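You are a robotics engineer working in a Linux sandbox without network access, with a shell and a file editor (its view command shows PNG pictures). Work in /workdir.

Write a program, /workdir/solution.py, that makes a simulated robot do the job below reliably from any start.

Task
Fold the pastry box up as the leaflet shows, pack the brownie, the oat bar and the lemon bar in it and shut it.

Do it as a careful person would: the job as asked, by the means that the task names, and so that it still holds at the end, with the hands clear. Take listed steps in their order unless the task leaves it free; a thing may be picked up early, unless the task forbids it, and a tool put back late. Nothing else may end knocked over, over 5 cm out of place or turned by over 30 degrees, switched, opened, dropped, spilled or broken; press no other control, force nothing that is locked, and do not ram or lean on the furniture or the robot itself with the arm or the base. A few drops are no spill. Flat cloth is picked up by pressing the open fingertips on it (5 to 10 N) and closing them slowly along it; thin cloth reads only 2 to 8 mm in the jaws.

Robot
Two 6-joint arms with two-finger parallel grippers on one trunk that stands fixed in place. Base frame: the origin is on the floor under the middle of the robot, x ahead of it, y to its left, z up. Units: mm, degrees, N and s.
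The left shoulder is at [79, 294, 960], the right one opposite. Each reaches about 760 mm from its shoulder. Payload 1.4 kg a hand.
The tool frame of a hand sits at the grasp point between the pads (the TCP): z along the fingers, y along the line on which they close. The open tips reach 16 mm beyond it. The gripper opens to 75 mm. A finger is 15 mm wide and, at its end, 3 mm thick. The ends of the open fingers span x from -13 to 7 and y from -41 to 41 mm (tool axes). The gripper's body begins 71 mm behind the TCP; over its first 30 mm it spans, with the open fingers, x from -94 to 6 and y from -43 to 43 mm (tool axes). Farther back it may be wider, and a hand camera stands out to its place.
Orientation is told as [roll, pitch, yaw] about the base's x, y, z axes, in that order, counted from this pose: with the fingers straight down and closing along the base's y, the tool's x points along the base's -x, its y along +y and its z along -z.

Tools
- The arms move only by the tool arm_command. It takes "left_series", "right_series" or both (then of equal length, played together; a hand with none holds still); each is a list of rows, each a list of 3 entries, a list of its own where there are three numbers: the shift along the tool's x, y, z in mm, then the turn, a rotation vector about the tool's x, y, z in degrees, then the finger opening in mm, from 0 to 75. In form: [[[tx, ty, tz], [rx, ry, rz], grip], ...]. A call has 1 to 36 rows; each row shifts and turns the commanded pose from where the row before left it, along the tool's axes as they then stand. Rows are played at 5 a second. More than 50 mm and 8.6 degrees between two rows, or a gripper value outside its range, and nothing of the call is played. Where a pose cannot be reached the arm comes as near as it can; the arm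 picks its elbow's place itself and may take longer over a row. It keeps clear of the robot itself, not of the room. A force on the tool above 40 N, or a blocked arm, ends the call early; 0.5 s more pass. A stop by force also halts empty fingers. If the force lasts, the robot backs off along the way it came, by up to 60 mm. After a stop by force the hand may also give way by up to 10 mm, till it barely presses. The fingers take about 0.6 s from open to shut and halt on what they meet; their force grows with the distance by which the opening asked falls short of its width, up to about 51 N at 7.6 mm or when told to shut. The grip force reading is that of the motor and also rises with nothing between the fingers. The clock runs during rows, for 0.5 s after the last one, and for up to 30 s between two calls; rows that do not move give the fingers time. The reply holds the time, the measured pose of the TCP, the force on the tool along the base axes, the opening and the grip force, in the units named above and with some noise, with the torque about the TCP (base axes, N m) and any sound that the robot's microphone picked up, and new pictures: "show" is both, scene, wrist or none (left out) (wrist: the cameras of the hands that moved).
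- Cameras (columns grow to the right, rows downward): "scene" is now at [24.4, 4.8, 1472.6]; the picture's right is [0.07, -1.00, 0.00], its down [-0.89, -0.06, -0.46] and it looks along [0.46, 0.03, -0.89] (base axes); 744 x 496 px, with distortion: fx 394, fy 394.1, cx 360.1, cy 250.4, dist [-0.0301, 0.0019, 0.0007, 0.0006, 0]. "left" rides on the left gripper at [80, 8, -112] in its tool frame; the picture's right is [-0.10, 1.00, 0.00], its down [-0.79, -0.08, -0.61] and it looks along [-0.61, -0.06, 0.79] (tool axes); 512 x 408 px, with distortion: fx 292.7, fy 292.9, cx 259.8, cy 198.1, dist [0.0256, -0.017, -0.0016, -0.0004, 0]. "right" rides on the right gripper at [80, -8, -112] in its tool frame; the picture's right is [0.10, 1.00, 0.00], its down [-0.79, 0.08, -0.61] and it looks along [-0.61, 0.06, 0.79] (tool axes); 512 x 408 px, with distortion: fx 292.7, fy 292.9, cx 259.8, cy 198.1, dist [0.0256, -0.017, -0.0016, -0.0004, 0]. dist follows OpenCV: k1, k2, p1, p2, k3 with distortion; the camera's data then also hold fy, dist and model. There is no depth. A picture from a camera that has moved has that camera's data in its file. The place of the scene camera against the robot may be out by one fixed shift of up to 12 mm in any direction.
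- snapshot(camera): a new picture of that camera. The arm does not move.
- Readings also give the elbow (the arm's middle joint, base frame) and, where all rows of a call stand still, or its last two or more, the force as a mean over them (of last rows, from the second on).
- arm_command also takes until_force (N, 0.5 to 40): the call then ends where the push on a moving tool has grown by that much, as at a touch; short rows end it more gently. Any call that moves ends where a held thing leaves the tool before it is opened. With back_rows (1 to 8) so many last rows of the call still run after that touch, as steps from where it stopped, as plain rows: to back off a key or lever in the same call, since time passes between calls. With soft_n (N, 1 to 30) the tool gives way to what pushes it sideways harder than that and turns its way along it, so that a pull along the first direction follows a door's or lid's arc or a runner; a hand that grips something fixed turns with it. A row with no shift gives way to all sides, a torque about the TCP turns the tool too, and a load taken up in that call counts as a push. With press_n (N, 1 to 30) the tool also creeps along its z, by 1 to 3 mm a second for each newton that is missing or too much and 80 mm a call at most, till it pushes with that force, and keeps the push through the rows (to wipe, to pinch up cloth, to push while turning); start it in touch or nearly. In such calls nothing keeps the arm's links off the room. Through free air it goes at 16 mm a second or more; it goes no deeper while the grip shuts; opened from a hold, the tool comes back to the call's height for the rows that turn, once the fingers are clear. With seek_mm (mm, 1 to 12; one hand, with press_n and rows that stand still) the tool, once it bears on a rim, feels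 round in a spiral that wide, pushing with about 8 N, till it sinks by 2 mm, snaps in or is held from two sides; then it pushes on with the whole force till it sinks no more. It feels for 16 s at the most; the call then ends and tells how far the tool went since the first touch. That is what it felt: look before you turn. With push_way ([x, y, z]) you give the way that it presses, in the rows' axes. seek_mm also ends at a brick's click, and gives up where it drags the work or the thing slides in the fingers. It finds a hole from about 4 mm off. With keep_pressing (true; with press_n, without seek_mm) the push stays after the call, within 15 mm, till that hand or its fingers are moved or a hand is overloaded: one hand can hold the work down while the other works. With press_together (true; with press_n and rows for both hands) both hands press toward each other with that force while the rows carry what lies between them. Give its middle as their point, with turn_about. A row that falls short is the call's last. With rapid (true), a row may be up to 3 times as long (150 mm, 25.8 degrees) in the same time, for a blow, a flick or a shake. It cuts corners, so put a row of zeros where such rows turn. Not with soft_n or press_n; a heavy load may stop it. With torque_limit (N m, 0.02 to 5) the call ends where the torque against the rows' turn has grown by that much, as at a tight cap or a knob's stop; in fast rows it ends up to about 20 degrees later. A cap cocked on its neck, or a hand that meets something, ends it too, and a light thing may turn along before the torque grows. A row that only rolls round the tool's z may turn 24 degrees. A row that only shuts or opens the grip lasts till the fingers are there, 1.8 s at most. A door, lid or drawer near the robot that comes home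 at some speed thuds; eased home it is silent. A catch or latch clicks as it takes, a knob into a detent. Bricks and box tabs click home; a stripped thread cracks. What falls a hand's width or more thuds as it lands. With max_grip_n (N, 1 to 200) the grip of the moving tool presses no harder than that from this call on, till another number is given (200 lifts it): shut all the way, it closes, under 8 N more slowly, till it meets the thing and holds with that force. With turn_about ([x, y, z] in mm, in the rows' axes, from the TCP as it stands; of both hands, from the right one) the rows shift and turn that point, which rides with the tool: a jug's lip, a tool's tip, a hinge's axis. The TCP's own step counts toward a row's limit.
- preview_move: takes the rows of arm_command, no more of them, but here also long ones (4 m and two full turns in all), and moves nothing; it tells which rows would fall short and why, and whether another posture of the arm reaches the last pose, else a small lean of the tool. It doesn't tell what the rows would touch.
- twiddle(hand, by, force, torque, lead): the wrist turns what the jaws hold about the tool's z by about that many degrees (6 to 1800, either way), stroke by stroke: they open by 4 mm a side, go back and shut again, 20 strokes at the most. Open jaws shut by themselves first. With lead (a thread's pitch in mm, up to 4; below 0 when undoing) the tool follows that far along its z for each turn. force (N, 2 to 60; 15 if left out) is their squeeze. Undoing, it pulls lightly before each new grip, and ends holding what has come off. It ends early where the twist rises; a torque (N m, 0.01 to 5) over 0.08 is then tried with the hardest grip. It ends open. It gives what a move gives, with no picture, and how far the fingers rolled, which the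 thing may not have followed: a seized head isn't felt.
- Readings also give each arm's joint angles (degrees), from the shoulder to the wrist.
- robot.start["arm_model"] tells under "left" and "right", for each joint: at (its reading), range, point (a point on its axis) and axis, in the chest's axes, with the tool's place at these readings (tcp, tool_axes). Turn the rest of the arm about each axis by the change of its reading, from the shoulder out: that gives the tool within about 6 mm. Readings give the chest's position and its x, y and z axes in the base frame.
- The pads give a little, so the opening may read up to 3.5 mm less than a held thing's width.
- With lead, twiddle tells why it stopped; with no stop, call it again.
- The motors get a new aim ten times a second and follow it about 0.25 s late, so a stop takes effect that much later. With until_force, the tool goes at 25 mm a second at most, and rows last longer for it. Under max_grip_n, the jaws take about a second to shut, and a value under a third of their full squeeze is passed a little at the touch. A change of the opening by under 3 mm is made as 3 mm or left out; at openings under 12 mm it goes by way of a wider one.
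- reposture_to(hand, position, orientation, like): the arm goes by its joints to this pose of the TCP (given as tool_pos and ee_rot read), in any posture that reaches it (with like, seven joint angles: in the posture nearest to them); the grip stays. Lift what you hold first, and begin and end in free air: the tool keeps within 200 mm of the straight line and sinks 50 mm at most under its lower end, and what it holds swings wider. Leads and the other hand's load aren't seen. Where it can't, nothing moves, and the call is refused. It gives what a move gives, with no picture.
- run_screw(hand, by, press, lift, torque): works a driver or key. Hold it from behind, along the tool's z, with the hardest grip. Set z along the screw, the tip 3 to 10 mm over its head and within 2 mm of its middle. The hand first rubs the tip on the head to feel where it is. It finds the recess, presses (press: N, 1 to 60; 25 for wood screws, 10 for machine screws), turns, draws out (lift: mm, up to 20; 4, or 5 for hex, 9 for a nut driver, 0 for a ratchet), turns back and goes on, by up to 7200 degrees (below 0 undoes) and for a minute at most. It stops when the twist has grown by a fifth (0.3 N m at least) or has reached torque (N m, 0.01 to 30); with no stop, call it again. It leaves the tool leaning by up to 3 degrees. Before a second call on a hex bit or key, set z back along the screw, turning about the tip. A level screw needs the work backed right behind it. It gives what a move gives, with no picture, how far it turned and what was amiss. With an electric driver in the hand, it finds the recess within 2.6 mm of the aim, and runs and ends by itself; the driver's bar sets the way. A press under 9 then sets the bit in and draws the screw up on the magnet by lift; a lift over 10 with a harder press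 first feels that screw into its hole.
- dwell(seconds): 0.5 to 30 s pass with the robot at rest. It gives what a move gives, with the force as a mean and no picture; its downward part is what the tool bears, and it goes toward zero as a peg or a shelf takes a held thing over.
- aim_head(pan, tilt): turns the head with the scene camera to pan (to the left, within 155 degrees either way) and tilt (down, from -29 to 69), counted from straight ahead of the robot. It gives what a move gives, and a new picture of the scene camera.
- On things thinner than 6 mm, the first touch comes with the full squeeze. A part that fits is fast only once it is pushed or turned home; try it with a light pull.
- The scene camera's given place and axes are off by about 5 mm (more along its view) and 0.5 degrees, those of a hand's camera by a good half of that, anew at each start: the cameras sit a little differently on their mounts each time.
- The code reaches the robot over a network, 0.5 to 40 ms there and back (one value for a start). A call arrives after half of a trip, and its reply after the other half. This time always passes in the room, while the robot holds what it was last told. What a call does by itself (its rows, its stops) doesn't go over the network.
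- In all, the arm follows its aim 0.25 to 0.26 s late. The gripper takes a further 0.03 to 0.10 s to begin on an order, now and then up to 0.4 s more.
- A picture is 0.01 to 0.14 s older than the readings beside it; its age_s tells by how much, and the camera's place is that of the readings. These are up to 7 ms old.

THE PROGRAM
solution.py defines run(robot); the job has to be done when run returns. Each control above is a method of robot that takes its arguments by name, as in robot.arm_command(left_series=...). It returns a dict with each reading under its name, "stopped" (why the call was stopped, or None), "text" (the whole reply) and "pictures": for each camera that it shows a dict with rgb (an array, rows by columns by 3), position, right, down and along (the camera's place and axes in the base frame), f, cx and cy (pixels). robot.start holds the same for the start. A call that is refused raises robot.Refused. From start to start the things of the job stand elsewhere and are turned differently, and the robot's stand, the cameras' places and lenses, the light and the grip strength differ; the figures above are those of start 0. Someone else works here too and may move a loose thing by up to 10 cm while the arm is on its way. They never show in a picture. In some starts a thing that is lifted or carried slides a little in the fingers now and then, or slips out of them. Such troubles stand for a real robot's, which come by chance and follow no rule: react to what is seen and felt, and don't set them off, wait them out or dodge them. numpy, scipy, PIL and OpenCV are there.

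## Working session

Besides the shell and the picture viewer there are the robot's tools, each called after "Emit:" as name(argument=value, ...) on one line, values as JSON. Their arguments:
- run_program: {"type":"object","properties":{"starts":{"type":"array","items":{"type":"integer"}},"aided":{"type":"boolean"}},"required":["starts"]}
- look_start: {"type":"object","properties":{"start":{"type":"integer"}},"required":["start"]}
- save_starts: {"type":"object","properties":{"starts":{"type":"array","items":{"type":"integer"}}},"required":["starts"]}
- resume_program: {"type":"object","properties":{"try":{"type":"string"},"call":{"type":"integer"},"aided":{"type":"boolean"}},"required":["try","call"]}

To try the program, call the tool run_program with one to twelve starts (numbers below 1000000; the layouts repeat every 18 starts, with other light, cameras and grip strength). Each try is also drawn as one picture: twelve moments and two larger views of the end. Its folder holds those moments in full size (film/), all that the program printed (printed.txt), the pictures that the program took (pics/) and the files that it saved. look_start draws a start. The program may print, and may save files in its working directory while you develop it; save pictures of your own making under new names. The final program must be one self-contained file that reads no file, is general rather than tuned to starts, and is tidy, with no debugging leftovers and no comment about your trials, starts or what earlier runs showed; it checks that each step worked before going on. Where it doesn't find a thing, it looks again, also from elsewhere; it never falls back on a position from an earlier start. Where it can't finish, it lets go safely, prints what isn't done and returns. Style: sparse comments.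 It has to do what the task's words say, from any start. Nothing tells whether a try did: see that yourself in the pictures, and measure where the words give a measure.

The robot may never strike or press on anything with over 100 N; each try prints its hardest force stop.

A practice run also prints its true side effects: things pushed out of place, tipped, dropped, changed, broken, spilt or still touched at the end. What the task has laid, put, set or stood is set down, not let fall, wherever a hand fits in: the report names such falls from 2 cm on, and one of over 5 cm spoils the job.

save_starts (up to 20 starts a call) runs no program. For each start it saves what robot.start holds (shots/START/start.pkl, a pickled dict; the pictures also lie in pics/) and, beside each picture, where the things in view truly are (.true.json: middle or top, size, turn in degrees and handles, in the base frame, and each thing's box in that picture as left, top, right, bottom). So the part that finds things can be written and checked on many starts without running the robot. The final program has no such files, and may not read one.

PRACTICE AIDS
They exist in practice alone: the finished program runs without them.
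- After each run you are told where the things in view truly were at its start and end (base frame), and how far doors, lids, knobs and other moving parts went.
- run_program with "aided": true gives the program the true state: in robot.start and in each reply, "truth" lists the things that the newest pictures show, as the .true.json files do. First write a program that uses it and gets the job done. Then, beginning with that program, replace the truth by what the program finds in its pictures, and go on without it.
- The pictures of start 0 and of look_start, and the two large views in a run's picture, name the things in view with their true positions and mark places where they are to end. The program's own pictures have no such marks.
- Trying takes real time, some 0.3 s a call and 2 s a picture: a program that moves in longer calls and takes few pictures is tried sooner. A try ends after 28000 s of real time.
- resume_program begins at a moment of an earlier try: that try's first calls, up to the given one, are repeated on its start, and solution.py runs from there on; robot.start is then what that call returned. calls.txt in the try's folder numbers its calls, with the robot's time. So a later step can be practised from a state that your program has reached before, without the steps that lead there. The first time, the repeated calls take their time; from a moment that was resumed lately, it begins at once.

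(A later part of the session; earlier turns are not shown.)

```bash
cd /workdir && cat old/src/a_geom.py old/src/b2_model.py
```

```text
"""Folds the pastry box, packs the three cakes and shuts the lid."""
import math

import cv2
import numpy as np
from scipy.optimize import least_squares
from scipy.spatial.transform import Rotation

X, Y, Z = np.eye(3)
TABLE = 740.0
CARD = 3.0
SIDE = {'left': 1, 'right': -1}
OTHER = {'left': 'right', 'right': 'left'}


class Failed(Exception):
    pass


def vec(*v):
    return np.array(v, float)


def unit(v):
    return np.asarray(v, float) / np.linalg.norm(v)


def rot(axis, deg):
    x, y, z = unit(axis)
    k = np.array([[0, -z, y], [z, 0, -x], [-y, x, 0]])
    t = math.radians(deg)
    return np.eye(3) + math.sin(t) * k + (1 - math.cos(t)) * k @ k


def from_rotvec(deg):
    size = np.linalg.norm(deg)
    return rot(deg, size) if size > 1e-12 else np.eye(3)


def rotvec(R):
    return Rotation.from_matrix(R).as_rotvec(degrees=True)


def sind(a):
    return math.sin(math.radians(a))


def cosd(a):
    return math.cos(math.radians(a))


def wrap(a, period=360):
    return (a + period / 2) % period - period / 2


def frame(p=(0, 0, 0), R=np.eye(3)):
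    T = np.eye(4)
    T[:3, :3], T[:3, 3] = R, p
    return T


def inv(T):
    return frame(-T[:3, :3].T @ T[:3, 3], T[:3, :3].T)


def apply(T, P):
    return np.asarray(P, float) @ T[:3, :3].T + T[:3, 3]


def blend(A, B, t):
    turn = from_rotvec(t * rotvec(A[:3, :3].T @ B[:3, :3]))
    return frame(A[:3, 3] + t * (B[:3, 3] - A[:3, 3]), A[:3, :3] @ turn)


def shifted(T, d):
    return frame(T[:3, 3] + d, T[:3, :3])


# ---------------------------------------------------------------- the arms

DOWN = np.diag([-1.0, 1, -1])
JOINT_LO = vec(-148, -88, 20, -88, 2, -118)
JOINT_HI = vec(173, 118, 175, 88, 178, 118)
UPPER, FORE, FORE_BEND = 264.0, math.hypot(245, 60), math.degrees(math.atan2(60, 245))
TIP = vec(1.5, 0, 16)


def attitude(yaw, pitch=0, roll=0):
    """Fingers down and the camera behind, heading yaw; pitch swings the tips ahead, roll to the left."""
    return rot(Z, yaw) @ rot(Y, -pitch) @ rot(X, roll) @ DOWN


def tip_at(p, R, point=TIP):
    return frame(np.asarray(p, float) - R @ point, R)


def skeleton(side, q):
    """The tool's pose and the places of shoulder, elbow and both wrist joints."""
    s = SIDE[side]
    out = vec(cosd(q[0]), -s * sind(q[0]), 0)
    across = vec(-out[1], out[0], 0)
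    shoulder = vec(60, 300 * s, 960) + 20 * out
    elbow = shoulder + UPPER * (out * sind(q[1]) + Z * cosd(q[1]))
    a = q[1] + q[2] - FORE_BEND
    wrist = elbow + FORE * (out * sind(a) + Z * cosd(a))
    a = q[1] + q[2] + q[3]
    link = out * sind(a) + Z * cosd(a)
    x0 = out * cosd(a) - Z * sind(a)
    z = link * sind(q[4]) - s * across * cosd(q[4])
    y0 = link * s * cosd(q[4]) + across * sind(q[4])
    x = x0 * cosd(q[5]) - s * y0 * sind(q[5])
    y = s * x0 * sind(q[5]) + y0 * cosd(q[5])
    knuckle = wrist + 74 * link
    return frame(knuckle + 44 * x + 166.3 * z, np.array([x, y, z]).T), (shoulder, elbow, wrist, knuckle)


def joints_for(side, T):
    s = SIDE[side]
    x, z = T[:3, 0], T[:3, 2]
    w = T[:3, 3] - 44 * x - 166.3 * z - vec(60, 300 * s, 960)
    az = math.atan2(w[1], w[0])
    out = vec(math.cos(az), math.sin(az), 0)
    across = vec(-out[1], out[0], 0)
    pitch = wrap(math.degrees(math.atan2(-z[2], z @ out)) - 90) + 90
    swing = math.degrees(math.asin(max(-1, min(1, z @ across))))
    r, h = math.hypot(w[0], w[1]) - 20 - 74 * cosd(pitch), w[2] + 74 * sind(pitch)
    c = (r * r + h * h - UPPER ** 2 - FORE ** 2) / (2 * UPPER * FORE)
    if abs(c) > 1:
        return None
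    bend = math.acos(c)
    q1 = math.degrees(math.atan2(r, h) - math.atan2(FORE * math.sin(bend), UPPER + FORE * c))
    q2 = math.degrees(bend) + FORE_BEND
    x0 = -out * sind(pitch) - Z * cosd(pitch)
    y0 = across * cosd(swing) - (out * cosd(pitch) - Z * sind(pitch)) * sind(swing)
    roll = math.degrees(math.atan2(x @ y0, x @ x0))
    return vec(-s * math.degrees(az), q1, q2, pitch + 90 - q1 - q2, 90 + s * swing, -s * roll)


def slack(side, T):
    """Degrees that the tightest joint has left at this pose."""
    q = joints_for(side, T)
    return -99.0 if q is None else float(min((q - JOINT_LO).min(), (JOINT_HI - q).min()))


def gravity_levers(side, q):
    """The weight's torque on each joint, in N m."""
    T, (shoulder, elbow, wrist, knuckle) = skeleton(side, q)
    s = SIDE[side]
    across = vec(s * sind(q[0]), cosd(q[0]), 0)
    link = (knuckle - wrist) / 74
    masses = [(12, (shoulder + elbow) / 2), (10, (elbow + wrist) / 2), (5, knuckle), (9, apply(T, (-40, 0, -105)))]
    pivots = [(shoulder, across), (elbow, across), (wrist, across), (knuckle, s * np.cross(link, across))]
    torque = np.zeros(6)
    for i, (p, axis) in enumerate(pivots):
        moment = sum(m * (c - p) for m, c in masses[i:])
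        torque[i + 1] = (moment[0] * axis[1] - moment[1] * axis[0]) / 1000
    return torque


# Spheres (x, y, z, radius) in the tool frame; a finger's y counts from its pad.
FINGER = np.array([(1.5, 2, 11, 6), (-4, 3, 0, 11), (-3, 5, -18, 11), (-22, 5, -16, 11), (-5, 9, -38, 14),
                   (-32, 9, -38, 14), (-48, 9, -46, 14), (-7, 12, -60, 16), (-40, 12, -62, 16), (-76, 12, -65, 16)], float)
PALM = np.array([(x, y, -84, 22) for x in (-11, -42, -73) for y in (-23, 23)]
                + [(-43, 0, z, 31) for z in (-110, -140, -170)] + [(-80, 0, -108, 18)]
                + [(10, 0, -125, 9), (35, 0, -125, 9), (60, 0, -125, 9), (88, 0, -122, 18)], float)


def hand_spheres(T, opening):
    fingers = FINGER + (0, opening / 2, 0, 0)
    local = np.vstack([fingers, fingers * (1, -1, 1, 1), PALM])
    return np.c_[apply(T, local[:, :3]), local[:, 3]]


def arm_spheres(side, T, opening):
    """Spheres that cover the hand and its arm, or None where the arm does not reach."""
    q = joints_for(side, T)
    if q is None:
        return None
    _, (shoulder, elbow, wrist, knuckle) = skeleton(side, q)
    across = vec(SIDE[side] * sind(q[0]), cosd(q[0]), 0)
    links = [(*(knuckle - 46 * np.cross(across, knuckle - wrist) / 74), 42), (*(wrist + knuckle) / 2, 38), (*wrist, 45)]
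    links += [(*(wrist + t * (elbow - wrist)), 44) for t in (0.2, 0.4, 0.6)]
    links += [(*(wrist + t * (elbow - wrist)), 60) for t in (0.8, 1)]
    links += [(*(shoulder + t * (elbow - shoulder)), 45) for t in (0.5, 0.75)]
    return np.vstack([hand_spheres(T, opening), links])


def gap(a, b):
    return float((np.linalg.norm(a[:, None, :3] - b[:, :3], axis=2) - a[:, None, 3] - b[:, 3]).min())


# ---------------------------------------------------------------- cameras

class View:
    """A picture with its lens; T is the camera's pose."""

    def __init__(self, picture, T=None):
        self.rgb = np.asarray(picture['rgb'])
        axes = np.array([picture['right'], picture['down'], picture['along']], float).T
        self.told = frame(picture['position'], Rotation.from_matrix(axes).as_matrix())
        self.T = self.told if T is None else T
        self.K = np.array([[picture['f'], 0, picture['cx']],
                           [0, picture.get('fy', picture['f']), picture['cy']], [0, 0, 1]], float)
        self.D = np.array(picture.get('dist', np.zeros(5)), float)

    def pixels(self, P, T=None):
        T = self.T if T is None else T
        Q = (np.asarray(P, float) - T[:3, 3]) @ T[:3, :3]
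        depth = np.maximum(Q[..., 2], 1e-3)
        x, y = np.clip(Q[..., 0] / depth, -1.6, 1.6), np.clip(Q[..., 1] / depth, -1.6, 1.6)
        r = x * x + y * y
        k1, k2, p1, p2, k3 = self.D
        f = 1 + r * (k1 + r * (k2 + r * k3))
        u = x * f + 2 * p1 * x * y + p2 * (r + 2 * x * x)
        v = y * f + p1 * (r + 2 * y * y) + 2 * p2 * x * y
        return np.stack([self.K[0, 0] * u + self.K[0, 2], self.K[1, 1] * v + self.K[1, 2]], -1)

    def inside(self, uv, border=5):
        h, w = self.rgb.shape[:2]
        return (uv[..., 0] > border) & (uv[..., 0] < w - 1 - border) & \
               (uv[..., 1] > border) & (uv[..., 1] < h - 1 - border)

    def rays(self, uv):
        n = cv2.undistortPoints(np.asarray(uv, float).reshape(-1, 1, 2), self.K, self.D).reshape(-1, 2)
        return np.c_[n, np.ones(len(n))] @ self.T[:3, :3].T

    def at_height(self, uv, z):
        r = self.rays(uv)
        return self.T[:3, 3] + r * ((z - self.T[2, 3]) / r[:, 2])[:, None]


def sample(image, uv, border=cv2.BORDER_REPLICATE):
    uv = np.asarray(uv, np.float32)
    if uv.ndim == 2:
        return sample(image, uv[:, None], border)[:, 0]
    return cv2.remap(image, uv[..., 0], uv[..., 1], cv2.INTER_LINEAR, borderMode=border)
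# ---------------------------------------------------------------- the folded box

def mirrored(half):
    return half + [(-x, y) for x, y in half[::-1]]


def about(p, axis, deg):
    R = rot(axis, deg)
    return frame(p - R @ p, R)


class Panel:
    """A panel of the blank; hinge is a point of its crease and out leads from there over the panel."""

    def __init__(self, parent, hinge, out, outline):
        self.parent, self.hinge, self.out = parent, vec(*hinge, CARD / 2), vec(*out, 0)
        self.axis = np.cross(self.out, Z)
        self.outline = np.array([(x, y, CARD / 2) for x, y in outline], float)
        self.low, self.high = self.outline.min(0), self.outline.max(0)
        self.reach = ((self.outline - self.hinge) @ self.out).max()


def all_panels():
    panels = {
        'base': Panel(None, (0, 0), (0, 1), mirrored([(91.3, -96.7), (91.3, 96.7)])),
        'front': Panel('base', (0, -96.7), (0, -1), mirrored([(92.8, -96.7), (92.8, -152)])),
        'top': Panel('front', (0, -152), (0, -1), mirrored([(88.5, -152), (88.5, -158.5)])),
        'inner': Panel('top', (0, -158.5), (0, -1), mirrored([(88.5, -158.5), (85.7, -212)])),
        'back': Panel('base', (0, 96.7), (0, 1), mirrored([(91.5, 96.7), (91.5, 151.9)])),
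        'lid': Panel('back', (0, 151.9), (0, 1), mirrored([(86.8, 151.9), (86.8, 334)])),
        'flap': Panel('lid', (0, 334), (0, 1), mirrored([(82.8, 334), (71.2, 381.6)]))}
    for name, s in (('near', -1), ('far', 1)):
        def flip(points):
            return [(s * x, y) for x, y in points]

        side = name + ' side'
        panels[side] = Panel('base', (s * 91.3, 0), (s, 0), flip([(91.3, -93.5), (146.6, -93.5), (146.6, 93.5), (91.3, 93.5)]))
        for ear, t, end in (('front', -1, 153.4), ('back', 1, 151.7)):
            corners = [(94.5, 93.5), (144.6, 93.5), (144.6, 132), (135.3, end), (94.5, end)]
            panels[f'{name} {ear} ear'] = Panel(side, (s * 120, t * 93.5), (0, t), flip([(x, t * y) for x, y in corners]))
        corners = [(86.8, 155), (98.6, 160.3), (110.8, 170.2), (123, 187.4), (134.2, 209.5), (134.2, 310), (86.8, 328.4)]
        panels[name + ' wing'] = Panel('lid', (s * 86.8, 260), (s, 0), flip(corners))
    return panels


PANELS = all_panels()


def folded(angles, name):
    """Takes a panel's points from the flat blank to their places in the box frame."""
    p = PANELS[name]
    if p.parent is None:
        return np.eye(4)
    return folded(angles, p.parent) @ about(p.hinge, p.axis, angles.get(name, 0))


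def panel_gap(spheres, angles, names):
    """How far spheres in the box frame keep from these panels."""
    least = 999.0
    for name in names:
        P = apply(inv(folded(angles, name)), spheres[:, :3])
        d = np.linalg.norm(P - np.clip(P, PANELS[name].low, PANELS[name].high), axis=1)
        least = min(least, (d - spheres[:, 3]).min() - CARD / 2)
    return least
```

```bash
cd /workdir && cat old/src/b_blank.py old/src/c_rig.py
```

```text
# ---------------------------------------------------------------- the flat blank
# Box frame: origin on the table under the base's middle, +y toward the lid.

# Marks on one half of the blank: x0, y0, x1, y1, kind (0 cut edge, 1 slit or slot, 2 crease).
MARKS = [
    (0, -212, 32, -212, 0), (38, -215, 66, -215, 0), (72, -212, 85.7, -212, 0), (85.7, -212, 88.5, -160, 0),
    (95, -153.4, 135, -153.4, 0), (135.6, -151.3, 144.7, -133, 0), (144.6, -131, 144.6, -95, 0),
    (146.6, -93, 146.6, 93, 0), (144.6, 95, 144.6, 131, 0), (145.2, 131, 135.3, 151.2, 0),
    (135, 151.7, 100, 151.7, 0), (98.6, 160.3, 110.8, 170, 0), (110.9, 170.4, 122.9, 187.3, 0),
    (123.2, 187.5, 134.2, 209, 0), (134.2, 210, 134.2, 309, 0), (131.5, 311, 88.5, 327.7, 0),
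    (82.6, 335.5, 71.5, 380.1, 0), (71, 381.6, 0, 381.6, 0), (93.6, -97, 93.6, -149, 1), (93.2, 97, 93.2, 147, 1),
    (36, -90, 70, -90, 1), (0, -96.8, 88, -96.8, 2), (0, 96.7, 88, 96.7, 2), (91.3, -85, 91.3, 85, 2),
    (0, 151.9, 84, 151.9, 2), (0, 334, 80, 334, 2), (86.8, 165, 86.8, 325, 2), (98, 93.4, 143, 93.4, 2),
    (98, -93.5, 143, -93.5, 2)]
HALF_OUTLINE = [(86, -212), (88.5, -153), (135, -153), (146, -131), (146, 131), (135, 152), (87, 152), (111, 170),
                (134, 209), (134, 310), (84, 330), (71, 381.6)]
OUTLINE = np.array(HALF_OUTLINE + [(-x, y) for x, y in HALF_OUTLINE[::-1]], float)


def mark_points():
    rows = []
    for x0, y0, x1, y1, kind in MARKS:
        a, b = vec(x0, y0), vec(x1, y1)
        e = unit(b - a)
        for t in np.arange(2.5, np.linalg.norm(b - a) - 2.4, 4):
            x, y = a + e * t
            rows += [(s * x, y, CARD, s * e[1], -e[0], 0, kind) for s in (1, -1)]
    rows = np.array(rows)
    return rows[:, :3], rows[:, 3:6], rows[:, 6].astype(int)


MARK_AT, MARK_OUT, MARK_KIND = mark_points()


def warmth(rgb, blur=0.8):
    f = cv2.GaussianBlur(rgb.astype(np.float32), (0, 0), blur)
    return np.ascontiguousarray(f[..., 0] - f[..., 2]), np.ascontiguousarray(f[..., 0])


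def find_blank(view):
    """Coarse pose of the flat blank: its outline laid over the card's colour, seen from above."""
    cell = 5.0
    gx, gy = np.meshgrid(np.arange(-300, 1100, cell), np.arange(-900, 1000, cell))
    top = sample(view.rgb.astype(np.float32), view.pixels(np.stack([gx, gy, np.full_like(gx, TABLE)], -1)),
                 cv2.BORDER_CONSTANT)
    top = cv2.GaussianBlur(top, (0, 0), 0.8) + 1
    tint, light = np.log(top[..., 0] / top[..., 2]), top[..., 0]
    near = (gx > 150) & (gx < 650) & (abs(gy) < 450) & (light > 50)
    grey, brown = np.percentile(tint[near], [25, 90])
    card = np.clip((tint - grey) / (brown - grey), 0, 1)
    card[light < 0.5 * np.median(light[near & (card > 0.8)])] = 0.3
    card = card.astype(np.float32) - 0.3
    best = None
    for yaw in range(0, 360, 3):
        shape = np.zeros((181, 181), np.uint8)
        corners = OUTLINE @ rot(Z, yaw)[:2, :2].T / cell + 90
        cv2.fillPoly(shape, [np.round(corners).astype(np.int32)], 1)
        ring = cv2.dilate(shape, np.ones((11, 11), np.uint8)) - shape
        pattern = shape / shape.sum() - 1.0 * ring / ring.sum()
        score = cv2.matchTemplate(card, pattern.astype(np.float32), cv2.TM_CCORR)
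        _, peak, _, (i, j) = cv2.minMaxLoc(score)
        if best is None or peak > best[0]:
            best = peak, frame((gx[j + 90, i + 90], gy[j + 90, i + 90], TABLE), rot(Z, yaw))
    return best


def match_marks(view, T, reach, use=None):
    """Where the blank's marks show within reach pixels of where a camera at T (box frame) expects them."""
    if not hasattr(view, 'warm'):
        view.warm, view.red = warmth(view.rgb)
        view.soft = cv2.GaussianBlur(view.red, (0, 0), 1.0)
    pick = np.ones(len(MARK_AT), bool) if use is None else use
    P, out, kind = MARK_AT[pick].copy(), MARK_OUT[pick], MARK_KIND[pick]
    P[(((T[:3, 3] - P) * out).sum(1) > 0) & (kind == 0), 2] = 0
    uv = view.pixels(P, T)
    ok = view.inside(uv, 6)
    P, out, kind, uv = P[ok], out[ok], kind[ok], uv[ok]
    if len(P) < 10:
        return P[:0], uv[:0], uv[:0], kind[:0]
    along = view.pixels(P + np.cross(Z, out), T) - uv
    n = np.c_[along[:, 1], -along[:, 0]] / np.linalg.norm(along, axis=1)[:, None]
    scale = ((view.pixels(P + out, T) - uv) * n).sum(1)
    n *= np.sign(scale)[:, None]
    t = np.arange(-reach, reach + 0.01, 0.5)

    def at(image, d):
        return sample(image, uv[:, None] + (t + np.reshape(d, (-1, 1)))[..., None] * n[:, None])

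    level = np.percentile(sample(view.warm, view.pixels(P - 8 * out, T)), 70) + 1e-3
    edge = (at(view.warm, -1) - at(view.warm, 1)) / level * (at(view.red, 3) > 0.42 * at(view.red, -3))
    w = np.maximum(2.5, 4 * abs(scale))
    middle = (at(view.soft, 0) + at(view.soft, w / 4) + at(view.soft, -w / 4)) / 3
    beside = np.minimum(at(view.soft, -w), at(view.soft, w))
    line = (0.5 * (at(view.soft, -w) + at(view.soft, w)) - middle) / (beside + 1)
    line *= np.minimum(at(view.warm, -w), at(view.warm, w)) > 0.5 * level
    gain = np.where(kind[:, None] == 0, edge, line)
    k, i = gain.argmax(1), np.arange(len(P))
    ok = (gain[i, k] > np.choose(kind, [0.2, 0.06, 0.025])) & (k > 0) & (k < len(t) - 1)
    k = np.clip(k, 1, len(t) - 2)
    a, b, c = gain[i, k - 1], gain[i, k], gain[i, k + 1]
    found = uv + n * (t[k] + 0.25 * (a - c) / np.minimum(a - 2 * b + c, -1e-6))[:, None]
    return P[ok], found[ok], n[ok], kind[ok]


def mark_errors(view, T, match):
    P, found, n, kind = match
    return ((view.pixels(P, T) - found) * n).sum(1) * np.where(kind == 2, 0.5, 1)


def solve(errors, spread, soft, start=None, rounds=4):
    """Robust Gauss-Newton fit; spread is how far each unknown is expected to lie from zero."""
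    spread = np.asarray(spread, float)
    x = np.zeros(len(spread)) if start is None else np.array(start, float)
    for _ in range(rounds):
        e = errors(x)
        J = np.array([(errors(x + d) - e) / 1e-3 for d in np.eye(len(x)) * 1e-3]).T
        w = 1 / (1 + (e / soft) ** 2) ** 2 / (4 * soft) ** 2
        x = x - np.linalg.solve(J.T @ (J * w[:, None]) + np.diag(spread ** -2), J.T @ (w * e) + x / spread ** 2)
    return x


def nudge(x):
    return frame(x[:3], from_rotvec(x[3:6]))


def locate_camera(view, T, reaches=(28, 28, 14, 7, 3), use=None):
    """The camera's pose in the box frame, fitted to the marks from the guess T."""
    x, match = np.zeros(6), None
    for reach in reaches:
        match = match_marks(view, T @ nudge(x), reach, use)
        if len(match[0]) < 15:
            return T, match, 0
        x = solve(lambda y: mark_errors(view, T @ nudge(y), match), [12] * 3 + [4] * 3, reach / 4, x)
    T = T @ nudge(x)
    return T, match, int((abs(mark_errors(view, T, match)) < 0.7).sum())


def locate_blank(view, box, reaches=(12, 8, 4, 3), use=None):
    """The box's pose on the table, fitted to the marks from the guess box."""
    def placed(x):
        return box @ frame((x[0], x[1], 0), rot(Z, x[2]))

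    x, match = np.zeros(3), None
    for reach in reaches:
        match = match_marks(view, inv(placed(x)) @ view.T, reach, use)
        if len(match[0]) < 15:
            return box, 0
        x = solve(lambda y: mark_errors(view, inv(placed(y)) @ view.T, match), [30, 30, 10], reach / 4, x)
    return placed(x), int((abs(mark_errors(view, inv(placed(x)) @ view.T, match)) < 0.8).sum())


def finger_tip(view, guess):
    """The pixel of a dark fingertip that points up in the picture, in front of the card."""
    u, v = np.round(guess).astype(int)
    patch = cv2.GaussianBlur(view.rgb[v - 22:v + 30, u - 26:u + 27, 0].astype(np.float32), (0, 0), 0.6)
    bright, dark = np.median(patch[:20]), np.percentile(patch[-10:], 8)
    if dark > 0.65 * bright:
        return None
    cover = np.clip((bright - patch) / (bright - dark), 0, 1)
    solid = cv2.morphologyEx((cover > 0.5).astype(np.uint8), cv2.MORPH_OPEN, np.ones((3, 3), np.uint8))
    _, labels = cv2.connectedComponents(solid)
    low = labels[-1][labels[-1] > 0]
    if not len(low):
        return None
    finger = labels == np.bincount(low).argmax()
    top = np.flatnonzero(finger.any(1))[0]
    cover *= cv2.dilate(finger.astype(np.uint8), np.ones((5, 5), np.uint8))
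    width = cover.sum(1)
    if not 4 < top < 38 or width[top + 3] > 12:
        return None
    row = np.interp(2.5, np.maximum.accumulate(width[top - 3:top + 4]), np.arange(top - 3, top + 4))
    rows = slice(top, top + 3)
    column = (cover[rows] * np.arange(53)).sum() / cover[rows].sum()
    return vec(u - 26 + column, v - 22 + row)
# ---------------------------------------------------------------- moving the robot

def read_pose(reading, side):
    turn = Rotation.from_euler('xyz', reading[side + '_ee_rot'], degrees=True).as_matrix()
    return frame(reading[side + '_tool_pos'], turn @ DOWN)


def read_joints(reading, side):
    q = joints_for(side, read_pose(reading, side))
    return np.delete(np.array(reading[side + '_joint angles'], float), 2) if q is None else q


class Hand:
    """Keeps the commanded pose and translates between true and read poses."""
    # Unknowns: joint offsets, joint give under weight, the arm's base, the camera's mount.
    USUAL = np.array([0] * 6 + [0.03, 0.12, 0.32, 0.05] + [0, 0, 0, 0.15, -0.5] + [0] * 6, float)
    SPREAD = np.array([1, 1, 1, 2.5, 2.5, 2.5] + [0.05, 0.12, 0.12, 0.15] + [14, 12, 5, 0.4, 0.5]
                      + [3, 3, 5, 0.3, 0.3, 0.3])

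    def __init__(self, side, reading):
        self.side = side
        self.lens = inv(read_pose(reading, side)) @ View(reading['pictures'][side]).told
        self.command = read_pose(reading, side)
        self.grip = float(np.clip(reading[side + '_opening'], 0, 75))
        self.adopt(np.zeros(len(self.SPREAD)))

    def adopt(self, x):
        self.errors = x
        x = x + self.USUAL
        root = frame((60, 300 * SIDE[self.side], 960))
        self.offset, self.flex = x[:6], np.r_[0, x[6:10], 0]
        self.base = root @ nudge(np.r_[x[10:15], 0]) @ inv(root)
        self.mount = self.lens @ nudge(x[15:])

    def bend(self, q):
        return self.offset + self.flex * gravity_levers(self.side, q)

    def true(self, q):
        return self.base @ skeleton(self.side, q + self.bend(q))[0]

    def as_read(self, T):
        q = joints_for(self.side, inv(self.base) @ T)
        if q is None:
            raise Failed(f'the {self.side} hand cannot reach {np.round(T[:3, 3])}')
        return skeleton(self.side, q - self.bend(q - self.bend(q)))[0]

    def camera(self, q):
        return self.true(q) @ self.mount


class Rig:
    def __init__(self, robot):
        self.robot = robot
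        self.reading = robot.start
        self.hands = {side: Hand(side, robot.start) for side in SIDE}
        self.aim = {side: self.pose(side) for side in SIDE}
        self.head_error = np.zeros(6)

    def pose(self, side):
        return self.hands[side].true(read_joints(self.reading, side))

    def tip(self, side):
        return apply(self.pose(side), TIP)

    def play(self, paths, grips=None, **options):
        """Plays lists of true poses, one a row; a grip is a number or one number a row."""
        count = max(len(p) for p in paths.values())
        rows = {}
        for side, path in paths.items():
            hand = self.hands[side]
            grip = (grips or {}).get(side, hand.grip)
            grip = list(grip) if np.ndim(grip) else [grip]
            rows[side] = [(T, hand.as_read(T), float(np.clip(grip[min(i, len(grip) - 1)], 0, 75)))
                          for i, T in enumerate(path + path[-1:] * (count - len(path)))]
        pending = []
        last = {side: self.hands[side].command for side in paths}
        for i in range(count):
            parts = max(steps_between(last[s], rows[s][i][1], 49, 8.5) for s in paths)
            pending += [{s: (rows[s][i][0], blend(last[s], rows[s][i][1], (k + 1) / parts), rows[s][i][2])
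                         for s in paths} for k in range(parts)]
            last = {s: rows[s][i][1] for s in paths}
        while pending:
            batch, pending = pending[:36], pending[36:]
            series = {side + '_series': [] for side in paths}
            for row in batch:
                for side, (T, command, grip) in row.items():
                    hand = self.hands[side]
                    step = inv(hand.command) @ command
                    series[side + '_series'].append([step[:3, 3].tolist(), rotvec(step[:3, :3]).tolist(), grip])
                    hand.command, hand.grip, self.aim[side] = command, grip, T
            self.reading = self.robot.arm_command(**series, **options)
            if self.reading['stopped']:
                for side in paths:
                    self.hands[side].command = read_pose(self.reading, side)
                    self.aim[side] = self.pose(side)
                return False
        return True

    def line(self, side, *poses, step=40, turn=8):
        path, start = [], self.aim[side]
        for T in poses:
            n = steps_between(start, T, step, turn)
            path += [blend(start, T, (k + 1) / n) for k in range(n)]
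            start = T
        return path

    def move(self, side, *poses, grip=None, step=40, turn=8, **options):
        grips = None if grip is None else {side: grip}
        return self.play({side: self.line(side, *poses, step=step, turn=turn)}, grips, **options)

    def swing(self, side, T, floor):
        """A path by the joints, with the fingertips kept above floor."""
        a, b = joints_for(side, self.aim[side]), joints_for(side, T)
        if a is None or b is None:
            return self.line(side, T)
        n = max(steps_between(self.aim[side], T, 40, 7), int(abs(b - a).max() / 7) + 1)
        path = [skeleton(side, a + (b - a) * (k + 1) / n)[0] for k in range(n)]
        return [shifted(P, Z * max(0, floor - apply(P, TIP)[2])) for P in path[:-1]] + [T]

    def set_grip(self, side, opening, **options):
        return self.play({side: [self.aim[side]] * 2}, {side: opening}, **options)

    def look(self, camera):
        view = View(self.robot.snapshot(camera=camera)['pictures'][camera])
        if camera == 'scene':
            view.T = view.told @ nudge(self.head_error)
        else:
            view.q = read_joints(self.reading, camera)
            view.T = self.hands[camera].camera(view.q)
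        return view


def steps_between(A, B, step, turn):
    angle = np.linalg.norm(rotvec(A[:3, :3].T @ B[:3, :3]))
    return max(1, math.ceil(max(np.linalg.norm(B[:3, 3] - A[:3, 3]) / step, angle / turn) - 1e-9))


def park_pose(side):
    return tip_at((250, 380 * SIDE[side], 930), attitude(15 * SIDE[side]))


# ---------------------------------------------------------------- calibration on the blank

def pose_spread(view, T, match):
    """Whitening matrix for the error of a camera pose that was fitted to these marks."""
    e = mark_errors(view, T, match)
    J = np.array([(mark_errors(view, T @ nudge(d), match) - e) / 1e-3 for d in np.eye(6) * 1e-3]).T
    J = J[abs(e) < 0.7]
    cover = np.linalg.inv(J.T @ J / 0.8 ** 2 + 1e-4 * np.eye(6))
    if hasattr(view, 'q'):
        cover += np.diag([0.45 ** 2] * 3 + [0.12 ** 2] * 3)
    return np.linalg.inv(np.linalg.cholesky(cover))


def calibrate(hand, shots, tips):
    """Fits the arm's errors to camera poses (joints, pose, whitening) and fingertips (view, point, pixel)."""
    def errors(x):
        hand.adopt(x)
        out = []
        for q, T, whiten in shots:
            d = inv(T) @ hand.camera(q)
            out += list(whiten @ np.r_[d[:3, 3], rotvec(d[:3, :3])])
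        for view, point, pixel in tips:
            out += list((view.pixels(point, hand.mount) - pixel) / 0.8)
        return np.r_[out, x / hand.SPREAD]

    fit = least_squares(errors, hand.errors, loss='soft_l1', f_scale=3, x_scale=hand.SPREAD, max_nfev=8)
    hand.adopt(fit.x)
    return fit.fun


def calibrate_head(rig, view):
    """Fits the scene camera's error and the blank's place to one picture of the blank."""
    box, count = locate_blank(view, find_blank(view)[1])
    T, match, count = locate_camera(view, inv(box) @ view.T, (4, 3))
    if count < 120:
        return None
    whiten = pose_spread(view, T, match)

    def errors(x):
        d = inv(box @ frame((x[0], x[1], 0), rot(Z, x[2])) @ T) @ view.told @ nudge(x[3:])
        return np.r_[whiten @ np.r_[d[:3, 3], rotvec(d[:3, :3])], x[3:] / (7, 7, 9, 0.5, 0.5, 0.5)]

    x = least_squares(errors, np.zeros(9)).x
    rig.head_error = x[3:]
    return box @ frame((x[0], x[1], 0), rot(Z, x[2]))


def calibration_poses(side, box, count):
    """Reachable poses from which the hand's camera sees much of the blank, as different as may be."""
    found = []
    for x in (-90, -30, 30, 90):
        for y in range(-200, 330, 50):
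            p = apply(box, (x, y, 75))
            heading = math.degrees(math.atan2(p[1] - 300 * SIDE[side], p[0] - 60))
            for turn, pitch, roll in ((0, 0, 0), (55, 0, 0), (-55, 0, 0), (0, 35, 0), (30, 10, 28), (-30, 10, -28)):
                T = tip_at(p, attitude(heading + turn, pitch, roll))
                camera = apply(T, (80, 0, -112))
                ray = T[:3, :3] @ vec(-0.35, 0, 0.94)
                centre = apply(inv(box), camera + ray * (TABLE - camera[2]) / ray[2])
                if slack(side, T) > 10 and abs(centre[0]) < 70 and -150 < centre[1] < 230 and clear_of_trunk(T):
                    found.append((T, joints_for(side, T)))
    if not found:
        return []
    q = np.array([f[1] for f in found]) * (2, 2, 1, 1, 1, 0.5)
    chosen = [int(np.linalg.norm(q - q.mean(0), axis=1).argmin())]
    while len(chosen) < min(count, len(found)):
        chosen.append(int(np.min([np.linalg.norm(q - q[i], axis=1) for i in chosen], 0).argmax()))
    return [found[i][0] for i in sorted(chosen, key=lambda i: q[i][5])]


def clear_of_trunk(T):
    corners = apply(T, [(95, 0, -112), (0, 45, -70), (0, -45, -70), (-94, 45, -70), (-94, -45, -70), (0, 0, 0)])
    return corners[:, 0].min() > 175


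def survey(rig):
    """Finds the blank and calibrates both arms and all cameras on it."""
    rig.play({side: rig.swing(side, park_pose(side), 900) for side in SIDE}, dict.fromkeys(SIDE, 0))
    box = calibrate_head(rig, rig.look('scene'))
    for side, hand in rig.hands.items():
        shots, tips = [], []
        for i, pose in enumerate(calibration_poses(side, box, 9)):
            rig.play({side: rig.swing(side, pose, TABLE + 70) + [pose]}, {side: 75 * (i % 2)})
            view = rig.look(side)
            T, match, count = locate_camera(view, inv(box) @ view.T)
            if count < 60:
                continue
            shots.append((view.q, box @ T, pose_spread(view, T, match)))
            view.T = T
            tips += see_tips(hand, view, rig.reading[side + '_opening'])
            hand.fit = calibrate(hand, shots, tips)
        hand.shots, hand.tips = shots, tips
        rig.play({side: rig.swing(side, park_pose(side), TABLE + 70)}, {side: 0})
    return box


def see_tips(hand, view, opening):
    """Fingertips that stand out against the card, in a view placed in the box frame."""
    points = [vec(6, 0, 16)] if opening < 4 else [vec(6, s * (opening / 2 + 0.9), 16) for s in (1, -1)]
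    seen = []
    for point in points:
        guess = view.pixels(point, hand.lens)
        x, y, _ = view.at_height(guess, CARD)[0]
        pixel = finger_tip(view, guess)
        if pixel is not None and cv2.pointPolygonTest(OUTLINE.astype(np.float32), (x, y), True) > 18:
            seen.append((view, point, pixel))
    return seen
```

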